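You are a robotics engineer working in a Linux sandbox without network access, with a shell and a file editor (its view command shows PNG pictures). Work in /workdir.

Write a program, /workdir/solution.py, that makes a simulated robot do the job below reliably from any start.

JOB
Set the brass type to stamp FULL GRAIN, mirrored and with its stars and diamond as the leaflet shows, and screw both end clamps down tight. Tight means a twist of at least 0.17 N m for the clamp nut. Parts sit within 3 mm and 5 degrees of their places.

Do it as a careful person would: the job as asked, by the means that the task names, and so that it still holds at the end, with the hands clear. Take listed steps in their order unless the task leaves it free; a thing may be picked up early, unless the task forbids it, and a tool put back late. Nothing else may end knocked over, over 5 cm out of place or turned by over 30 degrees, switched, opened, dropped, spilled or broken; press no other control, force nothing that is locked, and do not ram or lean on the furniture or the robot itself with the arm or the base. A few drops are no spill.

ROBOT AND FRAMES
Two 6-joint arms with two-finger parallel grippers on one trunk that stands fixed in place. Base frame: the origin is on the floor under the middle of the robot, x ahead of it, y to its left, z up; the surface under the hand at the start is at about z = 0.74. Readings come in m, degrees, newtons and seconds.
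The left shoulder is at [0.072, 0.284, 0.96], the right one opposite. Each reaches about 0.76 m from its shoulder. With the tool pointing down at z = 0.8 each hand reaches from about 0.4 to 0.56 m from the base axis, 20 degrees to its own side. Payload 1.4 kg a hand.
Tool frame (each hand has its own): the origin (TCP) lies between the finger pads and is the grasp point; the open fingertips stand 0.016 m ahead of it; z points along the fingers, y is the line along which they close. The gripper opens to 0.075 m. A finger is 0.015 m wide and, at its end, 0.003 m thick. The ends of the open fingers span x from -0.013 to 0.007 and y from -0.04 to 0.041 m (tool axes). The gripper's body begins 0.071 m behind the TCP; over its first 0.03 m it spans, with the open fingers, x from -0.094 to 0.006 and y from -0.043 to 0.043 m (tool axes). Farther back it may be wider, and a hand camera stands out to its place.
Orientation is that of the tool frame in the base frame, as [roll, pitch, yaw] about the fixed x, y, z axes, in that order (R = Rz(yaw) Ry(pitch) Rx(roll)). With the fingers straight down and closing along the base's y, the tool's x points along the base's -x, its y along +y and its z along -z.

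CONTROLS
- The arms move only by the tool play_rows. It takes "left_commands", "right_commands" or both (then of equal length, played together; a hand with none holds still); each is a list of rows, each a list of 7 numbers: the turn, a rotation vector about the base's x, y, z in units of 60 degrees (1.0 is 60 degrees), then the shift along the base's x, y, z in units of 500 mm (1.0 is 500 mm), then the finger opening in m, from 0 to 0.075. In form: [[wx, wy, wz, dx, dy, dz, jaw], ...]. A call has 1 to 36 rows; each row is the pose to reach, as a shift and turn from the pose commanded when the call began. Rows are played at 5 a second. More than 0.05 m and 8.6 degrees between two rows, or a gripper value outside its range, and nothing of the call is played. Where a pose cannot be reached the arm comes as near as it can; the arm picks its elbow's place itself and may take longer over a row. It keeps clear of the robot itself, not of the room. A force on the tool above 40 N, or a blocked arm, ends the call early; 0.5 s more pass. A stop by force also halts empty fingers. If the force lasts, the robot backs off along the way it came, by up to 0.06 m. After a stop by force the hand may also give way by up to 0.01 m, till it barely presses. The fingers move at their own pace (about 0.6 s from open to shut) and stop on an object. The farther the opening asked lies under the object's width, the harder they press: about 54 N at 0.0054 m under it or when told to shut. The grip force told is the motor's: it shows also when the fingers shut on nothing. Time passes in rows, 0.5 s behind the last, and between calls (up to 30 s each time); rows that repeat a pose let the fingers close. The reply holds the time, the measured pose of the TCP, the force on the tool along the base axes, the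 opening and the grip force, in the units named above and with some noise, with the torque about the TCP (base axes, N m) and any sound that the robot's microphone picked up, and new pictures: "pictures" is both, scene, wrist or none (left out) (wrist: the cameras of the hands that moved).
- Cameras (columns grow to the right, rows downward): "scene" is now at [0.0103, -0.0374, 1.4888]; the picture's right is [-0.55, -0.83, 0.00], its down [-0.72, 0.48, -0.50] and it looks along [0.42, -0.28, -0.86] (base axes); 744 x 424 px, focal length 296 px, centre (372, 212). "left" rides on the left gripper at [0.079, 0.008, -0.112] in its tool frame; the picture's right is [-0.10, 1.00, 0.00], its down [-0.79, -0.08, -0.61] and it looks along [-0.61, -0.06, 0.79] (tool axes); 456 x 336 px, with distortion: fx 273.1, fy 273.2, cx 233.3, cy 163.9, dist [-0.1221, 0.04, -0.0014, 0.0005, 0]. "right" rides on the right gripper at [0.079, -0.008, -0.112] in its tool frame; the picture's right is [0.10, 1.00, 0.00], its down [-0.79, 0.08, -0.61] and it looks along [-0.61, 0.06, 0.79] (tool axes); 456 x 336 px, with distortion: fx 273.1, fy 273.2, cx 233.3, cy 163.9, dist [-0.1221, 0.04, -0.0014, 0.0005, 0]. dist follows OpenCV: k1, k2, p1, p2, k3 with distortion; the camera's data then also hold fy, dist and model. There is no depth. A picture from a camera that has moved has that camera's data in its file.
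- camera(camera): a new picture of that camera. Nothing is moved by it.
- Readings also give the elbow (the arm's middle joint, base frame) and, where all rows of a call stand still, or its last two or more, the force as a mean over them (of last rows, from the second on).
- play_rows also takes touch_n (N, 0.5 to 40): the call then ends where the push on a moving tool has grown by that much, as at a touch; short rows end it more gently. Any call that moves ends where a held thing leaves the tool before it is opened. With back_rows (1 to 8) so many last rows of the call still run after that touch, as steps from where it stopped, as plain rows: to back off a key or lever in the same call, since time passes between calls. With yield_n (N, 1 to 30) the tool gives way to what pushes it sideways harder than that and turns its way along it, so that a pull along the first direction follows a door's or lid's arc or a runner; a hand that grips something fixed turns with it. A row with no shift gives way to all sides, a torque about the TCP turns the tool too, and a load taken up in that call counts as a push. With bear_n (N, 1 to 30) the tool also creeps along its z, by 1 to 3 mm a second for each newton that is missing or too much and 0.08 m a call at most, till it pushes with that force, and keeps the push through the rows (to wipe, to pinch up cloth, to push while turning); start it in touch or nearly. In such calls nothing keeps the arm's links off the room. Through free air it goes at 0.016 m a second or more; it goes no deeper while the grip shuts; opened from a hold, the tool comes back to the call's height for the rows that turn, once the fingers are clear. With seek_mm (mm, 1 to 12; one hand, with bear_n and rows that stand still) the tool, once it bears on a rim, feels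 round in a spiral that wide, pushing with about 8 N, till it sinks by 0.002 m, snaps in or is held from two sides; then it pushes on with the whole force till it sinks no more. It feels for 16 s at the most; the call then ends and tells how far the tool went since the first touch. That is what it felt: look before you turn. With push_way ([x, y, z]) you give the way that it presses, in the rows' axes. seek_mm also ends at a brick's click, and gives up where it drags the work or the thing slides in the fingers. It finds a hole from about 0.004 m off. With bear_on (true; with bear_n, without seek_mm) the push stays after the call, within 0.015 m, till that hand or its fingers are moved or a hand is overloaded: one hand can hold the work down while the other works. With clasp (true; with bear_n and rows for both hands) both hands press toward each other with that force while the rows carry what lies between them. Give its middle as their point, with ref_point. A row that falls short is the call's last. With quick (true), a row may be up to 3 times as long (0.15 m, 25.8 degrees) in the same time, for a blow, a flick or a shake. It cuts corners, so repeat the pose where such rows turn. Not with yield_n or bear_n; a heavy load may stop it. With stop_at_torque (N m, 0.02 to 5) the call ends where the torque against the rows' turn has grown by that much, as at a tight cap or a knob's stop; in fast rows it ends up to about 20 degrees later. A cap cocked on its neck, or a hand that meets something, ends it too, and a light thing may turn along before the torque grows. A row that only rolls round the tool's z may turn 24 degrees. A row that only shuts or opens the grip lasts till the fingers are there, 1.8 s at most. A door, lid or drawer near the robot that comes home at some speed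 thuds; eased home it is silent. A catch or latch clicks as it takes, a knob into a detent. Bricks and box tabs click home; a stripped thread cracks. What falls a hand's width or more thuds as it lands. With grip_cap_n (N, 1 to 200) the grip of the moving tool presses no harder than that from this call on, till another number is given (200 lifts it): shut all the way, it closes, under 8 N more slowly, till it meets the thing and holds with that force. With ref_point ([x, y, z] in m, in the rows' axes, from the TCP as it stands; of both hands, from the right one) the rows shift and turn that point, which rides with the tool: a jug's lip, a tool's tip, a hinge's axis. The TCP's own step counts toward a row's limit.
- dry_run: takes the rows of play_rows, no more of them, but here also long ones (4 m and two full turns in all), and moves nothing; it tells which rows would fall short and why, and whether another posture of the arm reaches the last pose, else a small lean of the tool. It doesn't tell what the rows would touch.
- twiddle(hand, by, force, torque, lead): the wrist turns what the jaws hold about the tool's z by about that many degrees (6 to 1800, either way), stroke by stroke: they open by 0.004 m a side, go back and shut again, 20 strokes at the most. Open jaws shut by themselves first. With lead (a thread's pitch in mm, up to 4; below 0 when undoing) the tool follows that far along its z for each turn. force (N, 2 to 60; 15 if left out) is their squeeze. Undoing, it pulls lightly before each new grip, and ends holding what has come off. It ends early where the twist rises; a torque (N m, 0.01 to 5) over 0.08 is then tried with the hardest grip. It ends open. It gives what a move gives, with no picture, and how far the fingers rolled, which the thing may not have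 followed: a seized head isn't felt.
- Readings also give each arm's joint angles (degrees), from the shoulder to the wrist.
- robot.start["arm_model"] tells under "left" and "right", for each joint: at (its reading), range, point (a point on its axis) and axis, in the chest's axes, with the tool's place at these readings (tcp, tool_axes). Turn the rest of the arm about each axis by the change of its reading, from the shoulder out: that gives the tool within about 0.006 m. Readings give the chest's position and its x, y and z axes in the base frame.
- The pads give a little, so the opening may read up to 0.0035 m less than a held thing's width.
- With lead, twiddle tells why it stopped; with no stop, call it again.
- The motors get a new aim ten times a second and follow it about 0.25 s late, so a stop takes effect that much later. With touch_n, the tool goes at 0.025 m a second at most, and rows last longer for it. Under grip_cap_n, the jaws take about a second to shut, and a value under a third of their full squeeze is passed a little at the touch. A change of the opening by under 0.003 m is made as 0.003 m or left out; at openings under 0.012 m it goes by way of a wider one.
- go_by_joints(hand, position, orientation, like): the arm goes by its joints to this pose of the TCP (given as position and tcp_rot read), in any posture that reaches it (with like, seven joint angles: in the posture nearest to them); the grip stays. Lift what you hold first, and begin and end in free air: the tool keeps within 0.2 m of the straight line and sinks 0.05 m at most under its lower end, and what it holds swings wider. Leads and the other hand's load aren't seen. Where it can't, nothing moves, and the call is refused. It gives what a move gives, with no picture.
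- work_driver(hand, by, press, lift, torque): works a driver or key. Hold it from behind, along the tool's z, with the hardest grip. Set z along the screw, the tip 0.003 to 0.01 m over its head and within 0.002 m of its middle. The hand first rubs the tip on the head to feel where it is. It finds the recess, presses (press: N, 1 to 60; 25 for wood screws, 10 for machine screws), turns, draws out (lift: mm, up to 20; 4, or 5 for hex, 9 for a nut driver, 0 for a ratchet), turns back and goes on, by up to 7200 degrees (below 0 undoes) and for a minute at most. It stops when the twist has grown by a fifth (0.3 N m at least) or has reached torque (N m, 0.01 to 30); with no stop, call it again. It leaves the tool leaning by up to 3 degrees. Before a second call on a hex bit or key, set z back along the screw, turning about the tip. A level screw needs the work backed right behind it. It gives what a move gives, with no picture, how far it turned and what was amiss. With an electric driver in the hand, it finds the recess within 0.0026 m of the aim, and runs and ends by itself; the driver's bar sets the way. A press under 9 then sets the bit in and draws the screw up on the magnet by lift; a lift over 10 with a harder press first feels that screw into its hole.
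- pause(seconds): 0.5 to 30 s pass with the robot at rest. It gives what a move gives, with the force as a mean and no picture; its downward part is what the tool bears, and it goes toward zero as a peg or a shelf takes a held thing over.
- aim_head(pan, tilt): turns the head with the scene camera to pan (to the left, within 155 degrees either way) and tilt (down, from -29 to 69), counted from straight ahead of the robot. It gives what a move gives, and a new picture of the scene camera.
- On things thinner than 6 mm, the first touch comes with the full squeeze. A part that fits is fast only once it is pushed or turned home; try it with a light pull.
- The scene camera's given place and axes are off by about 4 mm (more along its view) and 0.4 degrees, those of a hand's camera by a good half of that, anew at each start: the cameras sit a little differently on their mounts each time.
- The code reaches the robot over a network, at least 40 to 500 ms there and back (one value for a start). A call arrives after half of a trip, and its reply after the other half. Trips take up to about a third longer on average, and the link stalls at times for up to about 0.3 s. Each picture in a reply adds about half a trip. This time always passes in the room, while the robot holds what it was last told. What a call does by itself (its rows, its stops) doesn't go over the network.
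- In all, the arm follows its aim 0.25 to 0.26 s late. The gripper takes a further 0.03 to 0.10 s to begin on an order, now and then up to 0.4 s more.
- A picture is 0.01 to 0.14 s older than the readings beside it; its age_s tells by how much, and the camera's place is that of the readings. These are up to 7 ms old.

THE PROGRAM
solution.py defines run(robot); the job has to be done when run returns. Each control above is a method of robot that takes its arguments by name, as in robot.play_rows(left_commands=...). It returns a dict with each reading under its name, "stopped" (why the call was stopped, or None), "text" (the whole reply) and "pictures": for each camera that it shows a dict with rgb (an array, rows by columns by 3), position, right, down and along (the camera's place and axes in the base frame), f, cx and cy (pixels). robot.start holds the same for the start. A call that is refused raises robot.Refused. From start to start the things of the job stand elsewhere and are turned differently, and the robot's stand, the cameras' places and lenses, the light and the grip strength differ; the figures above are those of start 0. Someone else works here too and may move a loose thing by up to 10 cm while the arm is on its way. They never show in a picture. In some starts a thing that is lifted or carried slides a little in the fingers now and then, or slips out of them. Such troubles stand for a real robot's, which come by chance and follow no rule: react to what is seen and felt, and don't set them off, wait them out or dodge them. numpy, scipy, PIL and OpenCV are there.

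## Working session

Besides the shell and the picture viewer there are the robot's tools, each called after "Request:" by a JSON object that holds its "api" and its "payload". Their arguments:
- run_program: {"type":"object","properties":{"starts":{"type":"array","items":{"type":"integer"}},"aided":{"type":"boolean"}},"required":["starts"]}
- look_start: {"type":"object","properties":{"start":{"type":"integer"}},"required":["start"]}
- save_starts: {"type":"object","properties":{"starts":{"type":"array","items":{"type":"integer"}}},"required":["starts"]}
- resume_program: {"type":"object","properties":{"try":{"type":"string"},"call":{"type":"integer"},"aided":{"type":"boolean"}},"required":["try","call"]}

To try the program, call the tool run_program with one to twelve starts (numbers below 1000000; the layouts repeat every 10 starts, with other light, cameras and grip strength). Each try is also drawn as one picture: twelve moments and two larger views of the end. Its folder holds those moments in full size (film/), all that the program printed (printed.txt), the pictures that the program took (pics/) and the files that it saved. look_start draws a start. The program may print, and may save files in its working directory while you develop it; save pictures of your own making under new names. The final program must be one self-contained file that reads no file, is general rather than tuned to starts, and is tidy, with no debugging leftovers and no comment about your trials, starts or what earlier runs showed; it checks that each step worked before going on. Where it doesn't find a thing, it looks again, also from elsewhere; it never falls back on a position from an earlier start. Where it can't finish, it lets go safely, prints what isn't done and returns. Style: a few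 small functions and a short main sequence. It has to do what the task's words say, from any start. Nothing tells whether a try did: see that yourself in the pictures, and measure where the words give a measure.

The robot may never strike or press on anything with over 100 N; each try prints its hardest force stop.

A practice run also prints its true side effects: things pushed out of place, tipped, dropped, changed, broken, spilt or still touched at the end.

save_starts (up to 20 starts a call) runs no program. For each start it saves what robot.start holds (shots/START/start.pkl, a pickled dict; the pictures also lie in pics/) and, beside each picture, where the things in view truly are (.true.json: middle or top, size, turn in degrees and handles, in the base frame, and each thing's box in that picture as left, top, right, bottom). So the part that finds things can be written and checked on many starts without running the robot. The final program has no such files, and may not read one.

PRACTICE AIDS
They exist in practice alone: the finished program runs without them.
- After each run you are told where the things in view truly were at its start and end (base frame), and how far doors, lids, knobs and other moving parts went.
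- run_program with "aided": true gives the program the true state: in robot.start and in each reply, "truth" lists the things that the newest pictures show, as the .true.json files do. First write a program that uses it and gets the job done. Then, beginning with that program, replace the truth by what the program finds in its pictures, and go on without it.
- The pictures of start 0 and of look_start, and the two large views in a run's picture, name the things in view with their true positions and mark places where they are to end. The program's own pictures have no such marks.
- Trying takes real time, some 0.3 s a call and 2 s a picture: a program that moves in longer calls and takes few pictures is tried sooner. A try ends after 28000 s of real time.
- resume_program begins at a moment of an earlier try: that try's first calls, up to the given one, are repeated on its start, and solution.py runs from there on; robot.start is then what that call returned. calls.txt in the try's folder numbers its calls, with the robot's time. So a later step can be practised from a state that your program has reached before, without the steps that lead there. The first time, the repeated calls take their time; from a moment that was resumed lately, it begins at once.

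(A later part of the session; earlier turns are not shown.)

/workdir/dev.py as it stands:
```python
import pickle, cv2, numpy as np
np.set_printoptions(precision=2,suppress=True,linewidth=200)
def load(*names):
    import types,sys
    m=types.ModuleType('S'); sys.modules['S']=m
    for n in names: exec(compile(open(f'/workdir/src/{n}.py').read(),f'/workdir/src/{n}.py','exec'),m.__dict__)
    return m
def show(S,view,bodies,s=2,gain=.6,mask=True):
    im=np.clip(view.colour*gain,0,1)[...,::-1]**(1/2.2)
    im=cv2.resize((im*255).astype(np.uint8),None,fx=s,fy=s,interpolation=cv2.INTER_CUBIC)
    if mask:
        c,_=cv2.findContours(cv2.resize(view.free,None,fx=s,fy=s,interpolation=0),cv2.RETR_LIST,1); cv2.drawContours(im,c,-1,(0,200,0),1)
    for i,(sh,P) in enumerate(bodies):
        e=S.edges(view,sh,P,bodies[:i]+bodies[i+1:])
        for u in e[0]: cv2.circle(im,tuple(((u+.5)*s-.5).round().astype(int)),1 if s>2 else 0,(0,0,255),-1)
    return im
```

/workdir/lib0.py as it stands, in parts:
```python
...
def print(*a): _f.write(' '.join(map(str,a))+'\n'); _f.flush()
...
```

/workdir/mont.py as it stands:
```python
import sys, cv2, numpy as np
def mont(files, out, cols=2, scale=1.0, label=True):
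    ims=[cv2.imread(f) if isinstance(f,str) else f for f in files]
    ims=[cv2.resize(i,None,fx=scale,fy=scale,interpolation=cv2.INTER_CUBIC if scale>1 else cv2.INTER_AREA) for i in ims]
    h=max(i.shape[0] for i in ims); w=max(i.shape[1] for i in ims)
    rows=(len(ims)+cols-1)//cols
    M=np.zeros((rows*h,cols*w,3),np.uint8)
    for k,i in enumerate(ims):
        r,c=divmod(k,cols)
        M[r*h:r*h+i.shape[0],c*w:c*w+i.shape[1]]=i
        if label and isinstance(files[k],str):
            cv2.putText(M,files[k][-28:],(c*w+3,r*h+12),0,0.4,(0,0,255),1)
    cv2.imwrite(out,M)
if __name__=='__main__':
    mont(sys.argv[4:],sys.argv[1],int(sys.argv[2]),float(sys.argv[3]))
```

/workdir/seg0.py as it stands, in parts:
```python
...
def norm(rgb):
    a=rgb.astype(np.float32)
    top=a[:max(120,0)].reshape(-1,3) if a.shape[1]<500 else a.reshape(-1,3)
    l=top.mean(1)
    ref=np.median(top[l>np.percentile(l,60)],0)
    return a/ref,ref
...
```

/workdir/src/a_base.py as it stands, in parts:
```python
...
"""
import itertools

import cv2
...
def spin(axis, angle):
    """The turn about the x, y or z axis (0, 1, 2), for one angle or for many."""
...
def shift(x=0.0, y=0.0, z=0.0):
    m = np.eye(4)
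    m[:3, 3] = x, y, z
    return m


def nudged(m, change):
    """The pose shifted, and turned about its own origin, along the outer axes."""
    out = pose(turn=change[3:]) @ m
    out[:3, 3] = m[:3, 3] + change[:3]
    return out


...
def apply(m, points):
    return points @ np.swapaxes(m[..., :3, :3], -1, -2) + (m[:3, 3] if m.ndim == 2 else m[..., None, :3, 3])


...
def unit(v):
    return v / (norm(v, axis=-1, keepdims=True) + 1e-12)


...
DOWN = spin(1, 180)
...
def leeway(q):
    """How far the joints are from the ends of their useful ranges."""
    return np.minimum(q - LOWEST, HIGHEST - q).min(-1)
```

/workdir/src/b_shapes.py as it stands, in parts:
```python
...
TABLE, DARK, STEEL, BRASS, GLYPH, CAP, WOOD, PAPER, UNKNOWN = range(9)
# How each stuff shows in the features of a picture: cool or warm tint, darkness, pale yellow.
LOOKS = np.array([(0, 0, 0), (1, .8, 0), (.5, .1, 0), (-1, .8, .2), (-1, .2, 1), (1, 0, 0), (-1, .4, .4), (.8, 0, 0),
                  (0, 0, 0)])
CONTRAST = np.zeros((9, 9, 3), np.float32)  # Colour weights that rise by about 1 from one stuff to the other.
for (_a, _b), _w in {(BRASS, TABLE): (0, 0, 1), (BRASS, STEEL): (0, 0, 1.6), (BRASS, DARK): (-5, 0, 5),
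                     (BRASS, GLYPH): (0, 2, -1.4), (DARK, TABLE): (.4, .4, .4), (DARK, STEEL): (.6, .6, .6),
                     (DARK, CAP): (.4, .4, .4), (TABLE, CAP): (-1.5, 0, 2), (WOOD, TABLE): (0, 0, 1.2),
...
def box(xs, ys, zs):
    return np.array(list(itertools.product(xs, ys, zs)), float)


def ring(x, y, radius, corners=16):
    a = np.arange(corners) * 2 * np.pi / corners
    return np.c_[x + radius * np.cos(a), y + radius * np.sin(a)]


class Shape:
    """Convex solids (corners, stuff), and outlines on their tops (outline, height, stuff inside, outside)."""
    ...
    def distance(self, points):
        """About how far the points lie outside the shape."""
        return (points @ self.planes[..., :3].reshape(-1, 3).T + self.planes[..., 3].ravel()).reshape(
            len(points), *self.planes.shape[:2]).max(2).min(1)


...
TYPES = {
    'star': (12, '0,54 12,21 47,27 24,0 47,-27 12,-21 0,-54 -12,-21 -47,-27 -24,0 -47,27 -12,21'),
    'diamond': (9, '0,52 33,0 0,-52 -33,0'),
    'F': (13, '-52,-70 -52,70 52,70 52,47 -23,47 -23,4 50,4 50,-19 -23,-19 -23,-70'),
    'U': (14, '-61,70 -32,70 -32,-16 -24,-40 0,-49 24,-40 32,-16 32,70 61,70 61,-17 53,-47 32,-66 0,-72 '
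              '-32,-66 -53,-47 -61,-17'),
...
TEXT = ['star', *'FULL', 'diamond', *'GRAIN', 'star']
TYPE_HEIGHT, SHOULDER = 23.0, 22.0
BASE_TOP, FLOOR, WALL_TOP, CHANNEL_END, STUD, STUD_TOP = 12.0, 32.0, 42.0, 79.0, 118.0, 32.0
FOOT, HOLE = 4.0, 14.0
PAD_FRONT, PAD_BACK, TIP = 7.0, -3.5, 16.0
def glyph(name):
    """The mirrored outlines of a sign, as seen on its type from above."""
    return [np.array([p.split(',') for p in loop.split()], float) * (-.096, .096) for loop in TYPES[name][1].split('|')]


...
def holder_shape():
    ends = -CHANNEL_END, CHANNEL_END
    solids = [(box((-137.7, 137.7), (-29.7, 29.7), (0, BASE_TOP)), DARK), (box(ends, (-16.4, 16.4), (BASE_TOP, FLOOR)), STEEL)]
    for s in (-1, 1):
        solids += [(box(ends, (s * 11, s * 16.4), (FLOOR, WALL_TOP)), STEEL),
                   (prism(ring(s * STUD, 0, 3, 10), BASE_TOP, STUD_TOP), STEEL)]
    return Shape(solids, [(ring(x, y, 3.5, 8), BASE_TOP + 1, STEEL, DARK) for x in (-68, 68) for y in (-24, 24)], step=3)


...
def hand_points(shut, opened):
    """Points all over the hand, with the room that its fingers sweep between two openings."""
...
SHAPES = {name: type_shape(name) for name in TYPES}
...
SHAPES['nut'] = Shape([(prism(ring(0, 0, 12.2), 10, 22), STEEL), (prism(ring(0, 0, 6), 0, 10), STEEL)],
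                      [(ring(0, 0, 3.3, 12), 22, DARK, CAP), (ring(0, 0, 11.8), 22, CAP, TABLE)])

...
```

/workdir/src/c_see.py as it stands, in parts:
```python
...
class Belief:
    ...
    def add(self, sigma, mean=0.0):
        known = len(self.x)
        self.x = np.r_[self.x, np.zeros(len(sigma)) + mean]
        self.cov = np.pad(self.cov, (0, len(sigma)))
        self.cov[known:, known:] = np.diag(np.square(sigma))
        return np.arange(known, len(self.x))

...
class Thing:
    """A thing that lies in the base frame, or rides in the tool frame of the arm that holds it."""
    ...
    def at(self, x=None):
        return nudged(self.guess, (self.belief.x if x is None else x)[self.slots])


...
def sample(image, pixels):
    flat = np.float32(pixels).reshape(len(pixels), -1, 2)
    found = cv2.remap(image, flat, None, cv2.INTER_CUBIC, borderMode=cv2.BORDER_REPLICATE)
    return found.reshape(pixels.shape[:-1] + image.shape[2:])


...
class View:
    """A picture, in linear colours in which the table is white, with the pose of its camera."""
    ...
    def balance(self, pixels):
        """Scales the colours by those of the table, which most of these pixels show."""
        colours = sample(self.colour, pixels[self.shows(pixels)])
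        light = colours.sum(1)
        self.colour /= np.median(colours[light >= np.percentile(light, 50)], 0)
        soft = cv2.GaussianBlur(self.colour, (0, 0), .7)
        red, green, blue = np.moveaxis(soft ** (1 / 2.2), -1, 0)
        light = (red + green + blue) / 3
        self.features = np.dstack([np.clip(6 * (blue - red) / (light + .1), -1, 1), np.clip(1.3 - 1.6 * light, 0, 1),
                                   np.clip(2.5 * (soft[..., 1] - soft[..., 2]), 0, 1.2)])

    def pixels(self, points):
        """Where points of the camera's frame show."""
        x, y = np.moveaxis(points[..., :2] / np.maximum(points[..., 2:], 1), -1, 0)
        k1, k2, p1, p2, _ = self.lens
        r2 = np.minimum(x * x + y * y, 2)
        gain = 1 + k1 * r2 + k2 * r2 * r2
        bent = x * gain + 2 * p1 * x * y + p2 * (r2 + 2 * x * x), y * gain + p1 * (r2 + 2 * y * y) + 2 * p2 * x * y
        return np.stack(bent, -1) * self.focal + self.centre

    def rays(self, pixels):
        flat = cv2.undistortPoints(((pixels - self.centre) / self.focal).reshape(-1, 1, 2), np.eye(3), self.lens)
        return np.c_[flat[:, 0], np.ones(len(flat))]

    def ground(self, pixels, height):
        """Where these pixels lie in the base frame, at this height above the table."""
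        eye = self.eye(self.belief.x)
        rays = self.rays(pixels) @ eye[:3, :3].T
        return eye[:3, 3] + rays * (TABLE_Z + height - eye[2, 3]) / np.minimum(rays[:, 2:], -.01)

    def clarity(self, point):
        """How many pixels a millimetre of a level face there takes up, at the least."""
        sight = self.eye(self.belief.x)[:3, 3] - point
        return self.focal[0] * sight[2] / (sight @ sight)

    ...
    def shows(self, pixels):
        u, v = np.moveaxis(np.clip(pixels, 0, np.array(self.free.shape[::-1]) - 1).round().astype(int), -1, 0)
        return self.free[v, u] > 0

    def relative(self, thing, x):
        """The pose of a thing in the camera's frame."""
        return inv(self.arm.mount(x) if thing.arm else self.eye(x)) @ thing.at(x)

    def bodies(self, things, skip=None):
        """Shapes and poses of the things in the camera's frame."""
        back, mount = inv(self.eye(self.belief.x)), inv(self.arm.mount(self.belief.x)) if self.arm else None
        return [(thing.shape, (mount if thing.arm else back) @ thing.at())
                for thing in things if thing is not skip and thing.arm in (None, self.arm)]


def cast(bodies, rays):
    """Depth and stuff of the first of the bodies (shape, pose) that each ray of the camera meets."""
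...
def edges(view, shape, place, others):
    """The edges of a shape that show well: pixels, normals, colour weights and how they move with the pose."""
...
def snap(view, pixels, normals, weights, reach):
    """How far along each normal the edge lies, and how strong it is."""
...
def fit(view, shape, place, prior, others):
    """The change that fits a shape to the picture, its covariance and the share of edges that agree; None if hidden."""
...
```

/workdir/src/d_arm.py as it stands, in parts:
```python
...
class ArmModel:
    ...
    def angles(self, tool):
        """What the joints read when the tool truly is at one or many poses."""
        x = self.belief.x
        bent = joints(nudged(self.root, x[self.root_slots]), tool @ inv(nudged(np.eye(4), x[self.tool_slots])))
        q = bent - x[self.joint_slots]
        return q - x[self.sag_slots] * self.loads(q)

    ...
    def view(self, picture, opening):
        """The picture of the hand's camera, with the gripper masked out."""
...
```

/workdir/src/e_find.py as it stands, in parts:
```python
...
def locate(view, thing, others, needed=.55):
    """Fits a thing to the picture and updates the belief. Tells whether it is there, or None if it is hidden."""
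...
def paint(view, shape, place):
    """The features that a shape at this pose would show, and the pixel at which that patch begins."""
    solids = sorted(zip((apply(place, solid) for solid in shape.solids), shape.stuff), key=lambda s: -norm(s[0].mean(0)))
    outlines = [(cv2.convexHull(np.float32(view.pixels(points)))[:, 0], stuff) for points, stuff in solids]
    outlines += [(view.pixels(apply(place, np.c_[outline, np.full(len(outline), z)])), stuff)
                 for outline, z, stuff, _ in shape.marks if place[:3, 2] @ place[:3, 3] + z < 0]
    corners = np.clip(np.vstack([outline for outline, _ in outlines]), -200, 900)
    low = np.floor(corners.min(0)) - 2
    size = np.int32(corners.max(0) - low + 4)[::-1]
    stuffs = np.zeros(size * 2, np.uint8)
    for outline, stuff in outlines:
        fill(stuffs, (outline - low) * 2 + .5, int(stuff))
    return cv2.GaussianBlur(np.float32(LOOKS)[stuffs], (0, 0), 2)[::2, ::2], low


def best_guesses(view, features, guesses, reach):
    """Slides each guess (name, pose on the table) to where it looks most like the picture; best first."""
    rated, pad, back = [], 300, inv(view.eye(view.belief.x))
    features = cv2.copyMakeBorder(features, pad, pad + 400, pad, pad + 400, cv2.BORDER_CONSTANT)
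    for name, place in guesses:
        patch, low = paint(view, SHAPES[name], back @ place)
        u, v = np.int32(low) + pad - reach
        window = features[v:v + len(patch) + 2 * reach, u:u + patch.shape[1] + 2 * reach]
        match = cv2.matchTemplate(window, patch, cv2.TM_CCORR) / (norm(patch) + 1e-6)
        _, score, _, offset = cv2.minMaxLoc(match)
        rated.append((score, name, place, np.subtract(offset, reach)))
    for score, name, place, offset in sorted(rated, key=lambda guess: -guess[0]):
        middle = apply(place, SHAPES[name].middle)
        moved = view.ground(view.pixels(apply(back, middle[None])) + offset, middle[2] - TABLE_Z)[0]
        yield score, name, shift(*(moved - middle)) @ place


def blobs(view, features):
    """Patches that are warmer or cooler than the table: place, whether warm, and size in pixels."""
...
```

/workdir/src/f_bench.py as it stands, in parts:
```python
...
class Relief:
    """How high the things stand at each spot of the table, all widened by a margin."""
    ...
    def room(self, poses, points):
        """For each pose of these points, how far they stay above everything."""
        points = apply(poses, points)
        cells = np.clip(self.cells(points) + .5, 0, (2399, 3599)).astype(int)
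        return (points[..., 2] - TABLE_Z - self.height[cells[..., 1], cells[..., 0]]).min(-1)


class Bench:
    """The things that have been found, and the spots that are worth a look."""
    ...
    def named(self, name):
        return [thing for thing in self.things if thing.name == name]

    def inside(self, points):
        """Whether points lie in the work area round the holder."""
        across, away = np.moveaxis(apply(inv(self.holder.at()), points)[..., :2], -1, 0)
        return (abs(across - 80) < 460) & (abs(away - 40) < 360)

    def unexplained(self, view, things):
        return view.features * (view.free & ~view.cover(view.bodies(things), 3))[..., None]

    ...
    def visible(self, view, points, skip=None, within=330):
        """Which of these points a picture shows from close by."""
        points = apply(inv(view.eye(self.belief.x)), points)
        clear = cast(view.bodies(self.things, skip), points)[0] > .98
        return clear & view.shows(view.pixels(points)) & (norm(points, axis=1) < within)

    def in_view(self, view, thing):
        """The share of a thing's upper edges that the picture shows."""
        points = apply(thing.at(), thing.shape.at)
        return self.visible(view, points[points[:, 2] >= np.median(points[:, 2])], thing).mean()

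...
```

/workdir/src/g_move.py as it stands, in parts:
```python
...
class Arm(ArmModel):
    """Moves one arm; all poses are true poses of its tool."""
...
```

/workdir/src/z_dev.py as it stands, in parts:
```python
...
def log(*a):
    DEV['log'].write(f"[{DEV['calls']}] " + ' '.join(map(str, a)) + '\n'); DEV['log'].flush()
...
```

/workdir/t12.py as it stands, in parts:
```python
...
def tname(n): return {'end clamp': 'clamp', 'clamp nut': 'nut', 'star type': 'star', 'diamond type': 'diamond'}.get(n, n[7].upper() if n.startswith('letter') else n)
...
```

View /workdir/v/a.png

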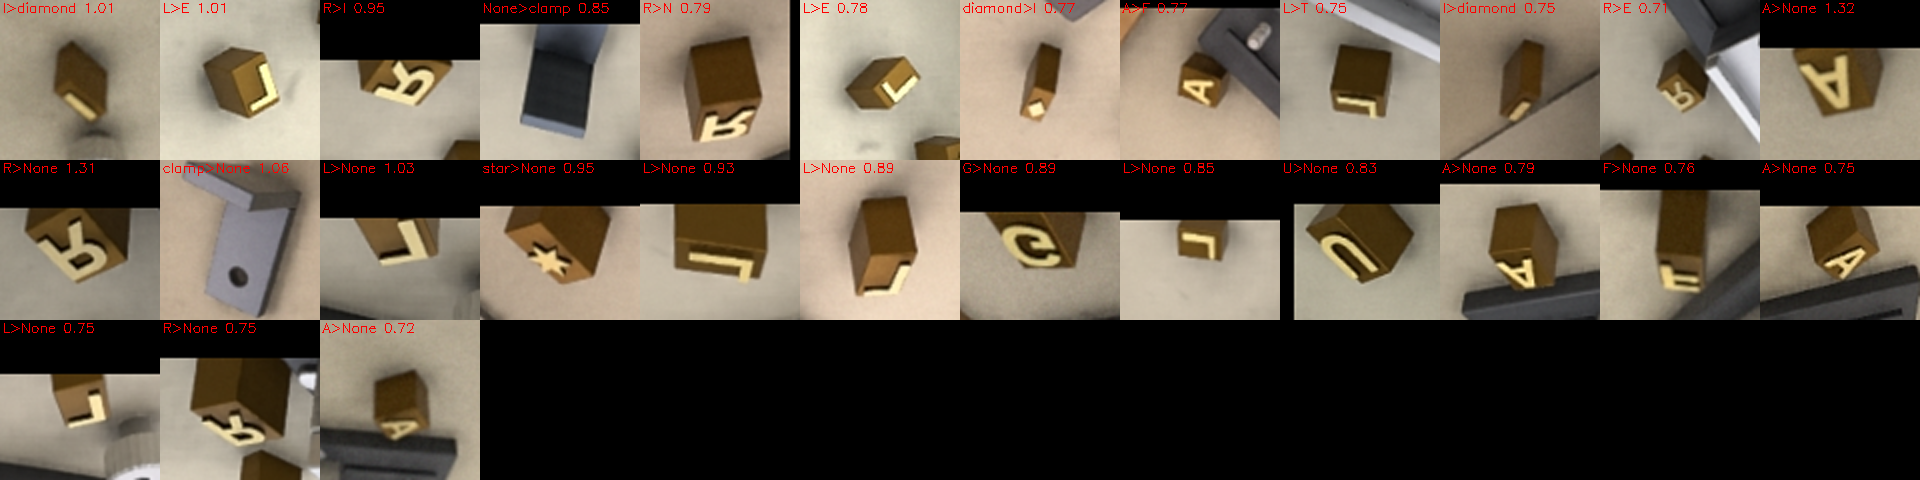

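```bash
cd /workdir; cat > t13.py <<'E'
from t12 import *
from scipy.optimize import least_squares
def setup(d):
    B=Bench(); B.things=[Thing(B.belief,n,P,[0]*6) for n,P in d['big']]; B.holder=B.named('holder')[0]
    sl=B.belief.add([.3,.3,.3,.1,.1,.1]); v=View(B.belief,d['pic'],lambda x:nudged(d['eye'],x[sl]),sl); v.free=d['free']
    pixels = np.mgrid[8:450:10, 8:240:10].T.reshape(-1, 2) * 1.0
    bare = np.isinf(cast(v.bodies(B.things), v.rays(pixels))[0]) & B.inside(v.ground(pixels, 0)); v.balance(pixels[bare] if v.shows(pixels[bare]).sum() > 20 else pixels)
    return B,v
def parts(d):
    B,v=setup(d); f=B.unexplained(v,B.things)
    for p,w,sz in blobs(v,f):
        T=min(d['truth'],key=lambda t:norm(np.array(t['centre'][:2])*1000-p[:2])); c=np.array(T['centre'][:2])*1000
        if norm(c-p[:2])>25 or v.clarity(p)<.7: continue
        n=tname(T['name']); P=next(best_guesses(v,f,[(n,shift(*p[:2],740)@spin(2,T['yaw']))],10))[2]; t=Thing(B.belief,n,P,[2,2,.1,.05,.05,1])
        if B.in_view(v,t)>.95 and locate(v,t,B.things,.6): yield B,v,t
def colours(d):
    out=[]
    for B,v,t in parts(d):
        if t.name in 'ULNGRF':
            P=v.relative(t,B.belief.x); g=glyph(t.name)[0]; w=TYPES[t.name][0]/2
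            pts=box(np.arange(-w+1,w-.9,.5),np.arange(-9,9.1,.5),[23]); dist=np.array([cv2.pointPolygonTest(np.float32(g),tuple(p[:2]),True) for p in pts])
            side=[(x,y,11) for x,y in((w,0),(-w,0),(0,10),(0,-10)) if (P[:3,:3]@(x,y,0))@unit(P[:3,3])<-.3*norm((x,y))]
            c=lambda p:np.median(sample(v.colour,v.pixels(apply(P,np.array(p,float)))),0) if len(p) else np.full(3,np.nan)
            out.append((d['id'],c(pts[dist>.9]),c(pts[dist<-1.8]),c(side)))
    return out
if __name__=='__main__':
    D=[d for f in sorted(glob.glob('ds/*.pkl')) for d in pickle.load(open(f,'rb'))[:32]]
    R=sum(Pool(2).map(colours,D),[])
    for r in R[::3]: print(*r)
E
python3 t13.py
```

```text
012_start0:11 [1.43 1.49 0.94] [0.19 0.13 0.04] [0.16 0.08 0.01]
012_start0:24 [1.27 1.14 0.67] [0.24 0.14 0.03] [0.14 0.09 0.03]
012_start0:34 [0.99 0.87 0.44] [0.17 0.1  0.02] [0.09 0.05 0.01]
012_start0:36 [1.03 0.92 0.48] [0.15 0.08 0.01] [0.08 0.04 0.01]
012_start0:40 [1.03 0.91 0.53] [0.19 0.12 0.03] [0.08 0.04 0.  ]
012_start3:14 [0.77 0.67 0.43] [0.3  0.18 0.05] [0.06 0.04 0.01]
012_start3:28 [1.25 1.11 0.62] [0.13 0.07 0.01] [0.14 0.07 0.01]
012_start3:40 [1.25 1.17 0.75] [0.25 0.16 0.07] [0.07 0.03 0.  ]
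013_start3:7 [1.34 1.21 0.71] [0.33 0.19 0.03] [0.11 0.08 0.04]
013_start3:10 [1.38 1.24 0.73] [0.25 0.14 0.02] [nan nan nan]
013_start3:23 [1.54 1.44 0.95] [0.33 0.2  0.05] [0.11 0.06 0.  ]
013_start3:31 [1.42 1.23 0.62] [0.16 0.09 0.02] [nan nan nan]
013_start3:36 [1.46 1.37 1.  ] [0.45 0.32 0.19] [0.1  0.05 0.01]
013_start4:14 [1.48 1.29 0.7 ] [0.19 0.1  0.01] [0.13 0.08 0.03]
013_start4:18 [0.93 0.82 0.44] [0.09 0.05 0.01] [0.06 0.03 0.  ]
013_start4:22 [1.51 1.31 0.67] [0.23 0.13 0.02] [nan nan nan]
013_start4:28 [1.41 1.5  0.9 ] [0.38 0.22 0.04] [0.15 0.09 0.04]
013_start6:5 [1.16 1.06 0.58] [0.17 0.1  0.01] [0.13 0.08 0.02]
013_start6:14 [1.2  1.13 0.72] [0.3  0.17 0.03] [0.12 0.06 0.01]
013_start6:18 [1.13 1.03 0.61] [0.14 0.08 0.02] [0.1  0.05 0.01]
013_start6:24 [1.58 1.41 0.74] [0.25 0.14 0.02] [nan nan nan]
013_start6:30 [1.28 1.17 0.71] [0.33 0.18 0.04] [0.09 0.04 0.  ]
013_start6:39 [1.25 1.28 0.93] [0.28 0.17 0.06] [0.11 0.06 0.01]
```

```bash
cd /workdir; python3 - <<'E'
p='src/c_see.py'; s=open(p).read()
a=s.index("        soft = cv2.GaussianBlur(self.colour, (0, 0), .7)"); b=s.index("    def pixels(self")
s=s[:a]+'''        red, green, blue = np.moveaxis(cv2.GaussianBlur(self.colour, (0, 0), .6), -1, 0)
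        self.features = np.dstack([np.clip(8 * (blue - red) / (red + green + blue + .1), -1, 1), np.clip(2.4 - 3.2 * green, 0, 1.5)])

'''+s[b:]
open(p,'w').write(s)
p='src/b_shapes.py'; s=open(p).read()
a=s.index("# How each stuff"); b=s.index("CONTRAST = np.zeros")
s=s[:a]+'''# How each stuff shows in the features of a picture: its cool or warm tint, and its darkness.
LOOKS = np.float32([(0, 0), (1, 1.2), (.5, .2), (-1, 1.5), (-1, 0), (.9, 0), (-1, 1), (.8, 0), (0, 0)])
'''+s[b:]
s=s.replace("(DARK, TABLE): (.4, .4, .4)","(DARK, TABLE): (1.1, .4, -.5)").replace("(BRASS, GLYPH): (0, 2, -1.4)","(BRASS, GLYPH): (0, 1, 0)")
open(p,'w').write(s)
p='src/e_find.py'; s=open(p).read()
s=s.replace("np.float32(LOOKS)","LOOKS")
open(p,'w').write(s)
p='src/f_bench.py'; s=open(p).read()
s=s.replace('''        return self.visible(view, points[points[:, 2] >= np.median(points[:, 2])], thing).mean()''','''        framed = view.shows(view.pixels(apply(inv(view.eye(self.belief.x)), points))).mean()
        return min(framed, self.visible(view, points[points[:, 2] >= np.median(points[:, 2])], thing).mean())''')
open(p,'w').write(s)
E
time python3 t12.py
```

```text
0.55 0.7 {'ok': np.int64(19), 'wrong': np.int64(6), 'miss': np.int64(16), 'skip': np.int64(41)}
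0.7 0.85 {'ok': np.int64(23), 'wrong': np.int64(9), 'miss': np.int64(17), 'skip': np.int64(34)}
0.85 1 {'ok': np.int64(16), 'wrong': np.int64(3), 'miss': np.int64(10), 'skip': np.int64(20)}
1 1.2 {'ok': np.int64(16), 'wrong': np.int64(1), 'miss': np.int64(6), 'skip': np.int64(16)}
1.2 9 {'ok': np.int64(13), 'wrong': np.int64(4), 'miss': np.int64(7), 'skip': np.int64(10)}
time 0.3386693482614976
real	0m59.347s
user	1m53.161s
sys	0m1.167s
```

View /workdir/v/a.png

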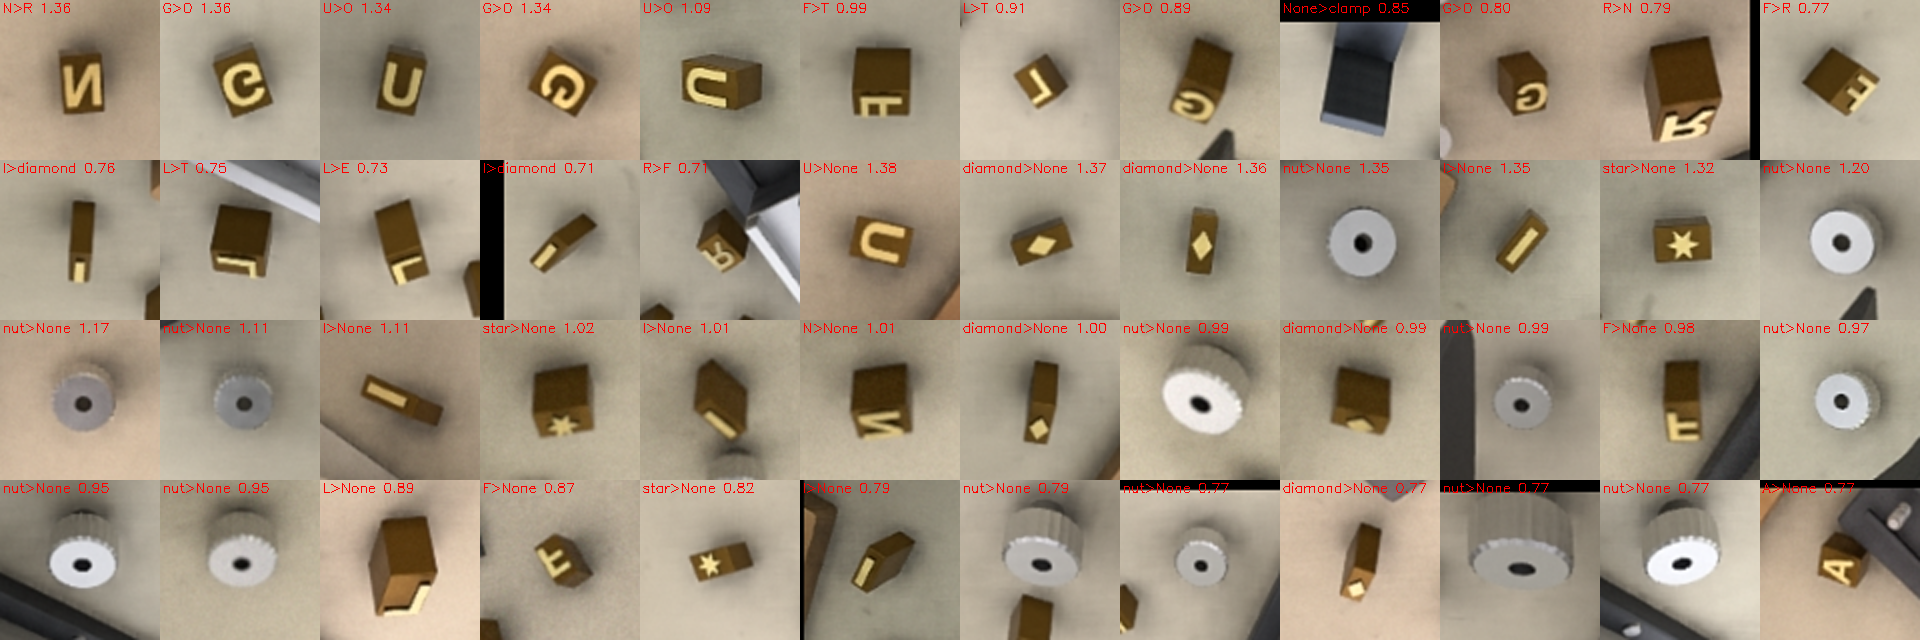

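```bash
cd /workdir; python3 - <<'E'
p='src/c_see.py'; s=open(p).read()
a=s.index("        self.features = np.dstack("); b=s.index("    def pixels(self")
s=s[:a]+'''        tint = np.clip(9 * (blue - red) / (red + green + blue + .1), -1, 1)
        self.features = np.dstack([tint, tint ** 2 * np.clip(3 * green - 1.2, 0, 1.5)])

'''+s[b:]
open(p,'w').write(s)
p='src/b_shapes.py'; s=open(p).read()
a=s.index("# How each stuff"); b=s.index("CONTRAST = np.zeros")
s=s[:a]+'''# How each stuff shows in the features of a picture: its cool or warm tint, and whether it is also bright.
LOOKS = np.float32([(0, 0), (1, 0), (.3, 0), (-1, 0), (-1, 1.5), (.9, 1), (-1, .3), (.8, 0), (0, 0)])
'''+s[b:]
s=s.replace("[(ring(0, 0, 3.3, 12), 22, DARK, CAP), (ring(0, 0, 11.8), 22, CAP, TABLE)]","[(ring(0, 0, 11.8), 22, CAP, TABLE), (ring(0, 0, 3.3, 12), 22, DARK, CAP)]")
open(p,'w').write(s)
p='src/e_find.py'; s=open(p).read()
s=s.replace("cv2.TM_CCORR) / (norm(patch) + 1e-6)","cv2.TM_CCORR) - np.square(patch).sum() / 2")
open(p,'w').write(s)
E
time python3 t12.py
```

```text
0.55 0.7 {'ok': np.int64(36), 'wrong': np.int64(2), 'miss': np.int64(4), 'skip': np.int64(41)}
0.7 0.85 {'ok': np.int64(44), 'wrong': np.int64(3), 'miss': np.int64(2), 'skip': np.int64(34)}
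0.85 1 {'ok': np.int64(29), 'wrong': np.int64(0), 'miss': np.int64(1), 'skip': np.int64(19)}
1 1.2 {'ok': np.int64(23), 'wrong': np.int64(0), 'miss': np.int64(0), 'skip': np.int64(15)}
1.2 9 {'ok': np.int64(24), 'wrong': np.int64(0), 'miss': np.int64(0), 'skip': np.int64(11)}
time 0.32553306056393516
real	0m57.469s
user	1m49.972s
sys	0m1.175s
```

View /workdir/v/a.png

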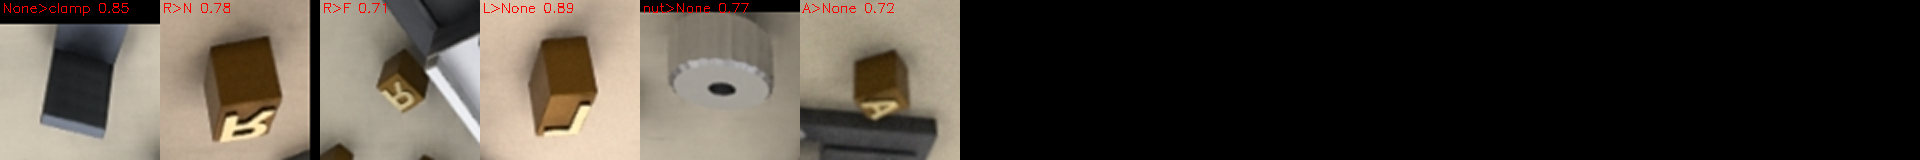

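```bash
cd /workdir; cat > t14.py <<'E'
from t13 import *
def mk(name,p):
    if name in TYPES:
        h=TYPES[name][0]/2+p[1]
        return Shape([(box((-h,h),(-10-p[2],10+p[2]),(0,p[0])),BRASS)],[(l,23,*((BRASS,GLYPH) if k else (GLYPH,BRASS))) for k,l in enumerate(glyph(name))])
    if name=='clamp':
        f,u,hx,hr,w,L=p
        return Shape([(box((-L,L),(-w,w),(0,f)),DARK),(box((-L,-L+u),(-w,w),(f,34)),DARK)],[(ring(hx,0,hr,12),f,DARK,STEEL)])
def res(item,p):
    v,name,P,others=item; sh=mk(name,p); al=np.kron(np.eye(2),inv(v.eye(v.belief.x))[:3,:3]); prior=al@np.diag(np.square([1,1,.7,.15,.15,1]))@al.T
    f=fit(v,sh,P,prior,others)
    if f is None: return 0
    px,n,w,m=edges(v,sh,nudged(P,f[0]),others); o,s=snap(v,px,n,w,2.5); sg=np.sign(w.sum(1)); ok=s>.05
    o=o-sg*np.median((o*sg)[ok]); return np.mean(np.log1p((o[ok]/.5)**2))
def job(d):
    out=[]
    for B,v,t in parts(d):
        item=(v,t.name,v.relative(t,B.belief.x),v.bodies(B.things))
        if t.name in TYPES and v.clarity(t.at()[:3,3])>.8:
            base=[21,0,0]; scans=[np.arange(19.5,22.6,.5),np.arange(-.4,.41,.2),np.arange(-.4,.41,.2)]
        elif t.name=='clamp':
            base=[4,4,14,3.3,11,25]; scans=[np.arange(3,6.6,.5),np.arange(3,6.6,.5),np.arange(11,17.1,1),np.arange(2.7,4.6,.3),np.arange(10.4,11.7,.3),np.arange(24.4,25.7,.3)]
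        else: continue
        out.append((t.name,scans,[[res(item,[*base[:k],x,*base[k+1:]]) for x in sc] for k,sc in enumerate(scans)]))
    return out
if __name__=='__main__':
    D=[d for f in sorted(glob.glob('ds/*.pkl')) for d in pickle.load(open(f,'rb'))[:32]]
    R=sum(Pool(2).map(job,D),[]); np.set_printoptions(precision=3)
    for sel in([r for r in R if r[0]!='clamp'],[r for r in R if r[0]=='clamp']):
        print(len(sel))
        for k,sc in enumerate(sel[0][1]): print(sc,np.mean([r[2][k] for r in sel],0))
E
time python3 t14.py
cat > t15.py <<'E'
from t13 import *
D={d['id']:d for f in sorted(glob.glob('ds/*.pkl')) for d in pickle.load(open(f,'rb'))}
out=[]
for i in ('012_start3:20','012_start3:11','012_start3:34','013_start3:39'):
    B,v=setup(D[i]); locate(v,B.holder,B.things) if 0 else None
    im=show(S,v,[],4,.6,False); P=v.relative(B.holder,B.belief.x); sh=SHAPES['holder']
    for u in v.pixels(apply(P,sh.at)): cv2.circle(im,tuple(((u+.5)*4-.5).round().astype(int)),1,(0,0,255),-1)
    out.append(im)
mont([out[0][:620,500:1400],out[1][:620,600:1500],out[2][:620,300:1200],out[3][:620,100:1000]],'v/a.png',2)
E
python3 t15.py
```

```text
57
[19.5 20.  20.5 21.  21.5 22.  22.5] [0.367 0.305 0.243 0.195 0.193 0.216 0.259]
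[-0.4 -0.2  0.   0.2  0.4] [0.317 0.233 0.195 0.217 0.285]
[-0.4 -0.2  0.   0.2  0.4] [0.252 0.196 0.195 0.244 0.337]
11
[3.  3.5 4.  4.5 5.  5.5 6.  6.5] [0.41  0.388 0.35  0.327 0.345 0.361 0.354 0.358]
[3.  3.5 4.  4.5 5.  5.5 6.  6.5] [0.359 0.357 0.35  0.364 0.367 0.422 0.499 0.564]
[11. 12. 13. 14. 15. 16. 17.] [0.391 0.36  0.324 0.35  0.374 0.339 0.304]
[2.7 3.  3.3 3.6 3.9 4.2 4.5] [0.322 0.335 0.35  0.369 0.377 0.395 0.413]
[10.4 10.7 11.  11.3 11.6] [0.505 0.401 0.35  0.381 0.459]
[24.4 24.7 25.  25.3 25.6] [0.376 0.334 0.35  0.43  0.553]
real	0m24.856s
user	0m47.483s
sys	0m0.937s
```

View /workdir/v/a.png

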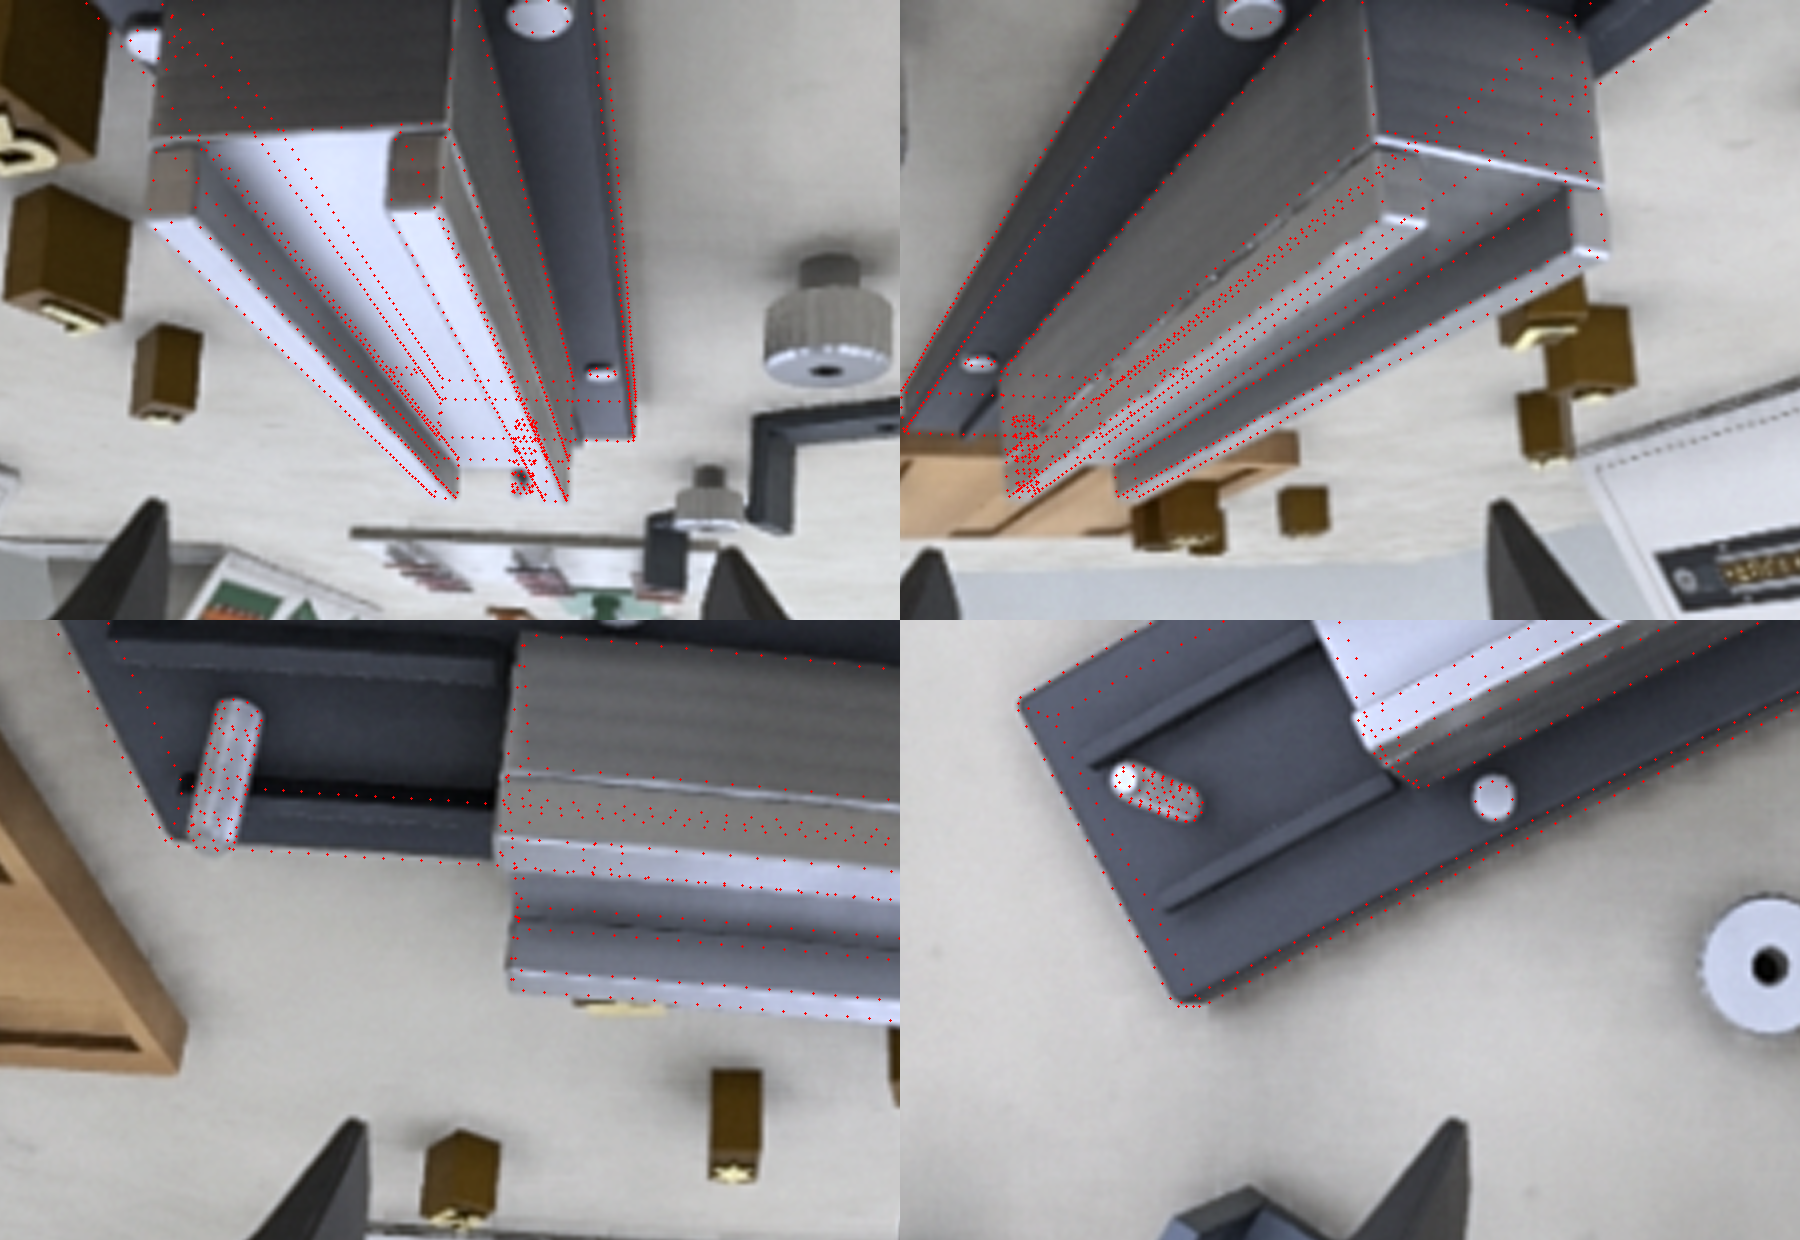

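```bash
cd /workdir; python3 - <<'E'
p='src/b_shapes.py'; s=open(p).read()
s=s.replace("TYPE_HEIGHT, SHOULDER = 23.0, 22.0","TYPE_HEIGHT, SHOULDER = 23.0, 21.3").replace("FOOT, HOLE = 4.0, 14.0","FOOT, HOLE = 4.5, 14.0").replace("(s * 11, s * 16.4)","(s * 10.5, s * 16.4)")
open(p,'w').write(s)
p='src/a_base.py'; s=open(p).read()
s=s.replace("import itertools\n","import functools\nimport itertools\nfrom collections import namedtuple\n")
open(p,'w').write(s)
E
cat > src/h_plan.py <<'E'
# ---------------------------------------------------------------- planning grasps

Grasp = namedtuple('Grasp', 'merit arm hold width')  # The hold is the pose of the tool in the frame of the part.
NO_GRASP = Grasp(-9, None, None, 0)
JAW_ROOM = 11  # How much wider than a part the fingers open round it.


@functools.cache
def hold_families(name):
    """For each way to turn the hand to a part: the holds, the area that the pads cover in each, and the width."""
    shape, families = SHAPES[name], []
    face = box(np.arange(-25.5, 26), [0], np.arange(-17.5, 18))
    offsets = box(np.arange(-34, 35.), [0], np.arange(-30, 21, 1.5))
    for yaw in range(0, 360, {'nut': 15, 'clamp': 180}.get(name, 90)):
        frame = shift(*shape.middle) @ spin(2, yaw)
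        width = np.ptp(apply(inv(frame), shape.corners)[:, 1])
        touched = face[shape.distance(apply(frame, face + (0, width / 2 - .8, 0))) < 0]
        for pitch in range(0, 360, 8):
            turn = spin(1, pitch) @ DOWN
            x, _, z = np.moveaxis(apply(inv(turn), touched) - offsets[:, None], -1, 0)
            area = ((x < PAD_FRONT - .5) & (z < TIP - .5) & (z > -11) & (x > PAD_BACK + .5 + .92 * (z - TIP))).sum(1)
            holds = np.tile(frame @ turn, (len(offsets), 1, 1))
            holds[:, :3, 3] = apply(frame @ turn, offsets)
            families.append((holds[area > 22], area[area > 22] / min(80, .45 * len(touched)), width))
    return families


def ease(arm, tools):
    """How easily an arm takes these poses and those a little above them: from 0 to 1, or far below if it can't."""
    least = np.minimum(leeway(arm.angles(tools)), leeway(arm.angles(shift(z=45) @ tools)))
    return np.where((least > 0) & (tools[..., 2, 2] < -.55), np.minimum(least / 12, 1), -99)


def grasps(arms, name, stations):
    """The best grasp of each family that works at all stations: (pose of the part, tight and roomy relief)."""
    found = []
    for (holds, areas, width), arm in itertools.product(hold_families(name), arms):
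        tools = np.array([place @ holds[areas.argmax()] for place, _ in stations])
        if tools[:, 2, 2].max() > -.55 or ease(arm, tools).min() < 0:
            continue
        merit = np.minimum(areas, 1) + np.minimum(areas, 2) / 20 + (tools[:, 2, 2].max() + 1) * -.8 - .1 * arm.parked
        points = hand_points(width - 1, width + JAW_ROOM)
        for place, (tight, roomy) in stations:
            alive = np.flatnonzero(merit > -9)
            tools = place @ holds[alive]
            merit[alive] += np.where(tight.room(tools, points) > 2.5, .3 * (roomy.room(tools, points) > 3.5) - .3, -99)
        k = merit.argmax()
        merit = merit[k] + .6 * ease(arm, np.array([place @ holds[k] for place, _ in stations])).min()
        if merit > -9:
            found.append(Grasp(merit, arm, holds[k], width))
    return found


def best(options):
    return max(options, key=lambda grasp: grasp.merit, default=NO_GRASP)

E
cat > t16.py <<'E'
from dev import *
import json,glob,time,sys
S=load('a_base','b_shapes','c_see','d_arm','e_find','f_bench','g_move','h_plan'); globals().update({k:v for k,v in vars(S).items() if k[0]!='_'})
def tname(n): return {'end clamp': 'clamp', 'clamp nut': 'nut', 'star type': 'star', 'diamond type': 'diamond'}.get(n, n[7].upper() if n.startswith('letter') else n)
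HP={0:(430,-308,-135),1:(468,29,-90),2:(471,-19,-90),3:(521,33,-90),4:(396,-272,-135),5:(470,29,-90),6:(472,34,-90),7:(480,34,-90),8:(472,35,-90),9:(480,32,-90)}
BD={0:(245,30,0),4:(258,10,2),7:(287,50,0)}
LF={0:(17,240,-1),1:(0,232,4),2:(0,234,-3),3:(-43,254,.6),4:(-68,234,3),5:(65,214,7.6),6:(6,217,-1.5),7:(26,219,1),8:(7,245,-1.4),9:(60,227,2)}
def world(s):
    B=Bench(); H=shift(*HP[s][:2],740)@spin(2,HP[s][2]); add=lambda n,P:B.things.append(Thing(B.belief,n,P,[0]*6))
    add('holder',H); B.holder=B.things[-1]; add('surroundings',H)
    for n,p in(('board',BD.get(s,(245,30,0))),('leaflet',LF[s])): add(n,H@shift(*p[:2])@spin(2,p[2]))
    T={}
    for r in pickle.load(open(f'runs/008_start{s}/log.pkl','rb')):
        for t in r.get('truth') or (): T[t['name'],tuple(t['centre'])]=t
    for t in T.values():
        if t['foot_top_z'][0]<.745: add(tname(t['name']),shift(t['centre'][0]*1000,t['centre'][1]*1000,740)@spin(2,t['yaw']))
    class R: start=pickle.load(open(f'shots/{s}/start.pkl','rb'))
    return B,[Arm(R,B,h) for h in('right','left')]
def tilt(T): return round(np.degrees(np.arctan2(-T[2,0],-T[2,2])))
if __name__=='__main__':
  for s in range(10):
    B,arms=world(s); t0=time.time(); o=[]
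    for t in B.things[5:]:
        others=[x for x in B.things if x is not t]
        g=best(grasps(arms,t.name,[(t.at(),(Relief(others,2.5),Relief(others,6)))]))
        if g.merit<1.35: o.append(f"{t.name}{np.int32(t.at()[:2,3])}:{g.merit:.2f}"+(f"/{g.arm.side[0]}{tilt(t.at()@g.hold)}" if g.arm else ''))
    print(s,len(B.things)-5,f'{time.time()-t0:.0f}s',*o)
E
python3 t16.py
```

```text
0 16 63s clamp[ 606 -112]:-9.00
1 16 33s clamp[625 -45]:1.27/r40
2 16 40s U[634 -67]:1.25/r40
3 16 32s A[ 694 -236]:-9.00 N[695 -74]:-9.00 star[646  -3]:-9.00
4 16 37s
5 16 47s star[ 730 -314]:0.95/r48 R[619   3]:-9.00
6 16 37s star[617  22]:-9.00 I[ 720 -214]:-9.00 clamp[625 -44]:-9.00
7 16 46s F[640 -90]:-9.00Traceback (most recent call last):
  File "/workdir/t16.py", line 22, in <module>
    B,arms=world(s); t0=time.time(); o=[]
           ~~~~~^^^
  File "/workdir/t16.py", line 16, in world
    if t['foot_top_z'][0]<.745: add(tname(t['name']),shift(t['centre'][0]*1000,t['centre'][1]*1000,740)@spin(2,t['yaw']))
                                ~~~^^^^^^^^^^^^^^^^^^^^^^^^^^^^^^^^^^^^^^^^^^^^^^^^^^^^^^^^^^^^^^^^^^^^^^^^^^^^^^^^^^^^^^
  File "/workdir/t16.py", line 9, in <lambda>
    B=Bench(); H=shift(*HP[s][:2],740)@spin(2,HP[s][2]); add=lambda n,P:B.things.append(Thing(B.belief,n,P,[0]*6))
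                                                                                        ~~~~~^^^^^^^^^^^^^^^^^^^^
  File "/workdir/src/c_see.py", line 36, in __init__
    self.belief, self.name, self.shape = belief, name, shape or SHAPES[name]
                                                                ~~~~~~^^^^^^
KeyError: 'type board'
```

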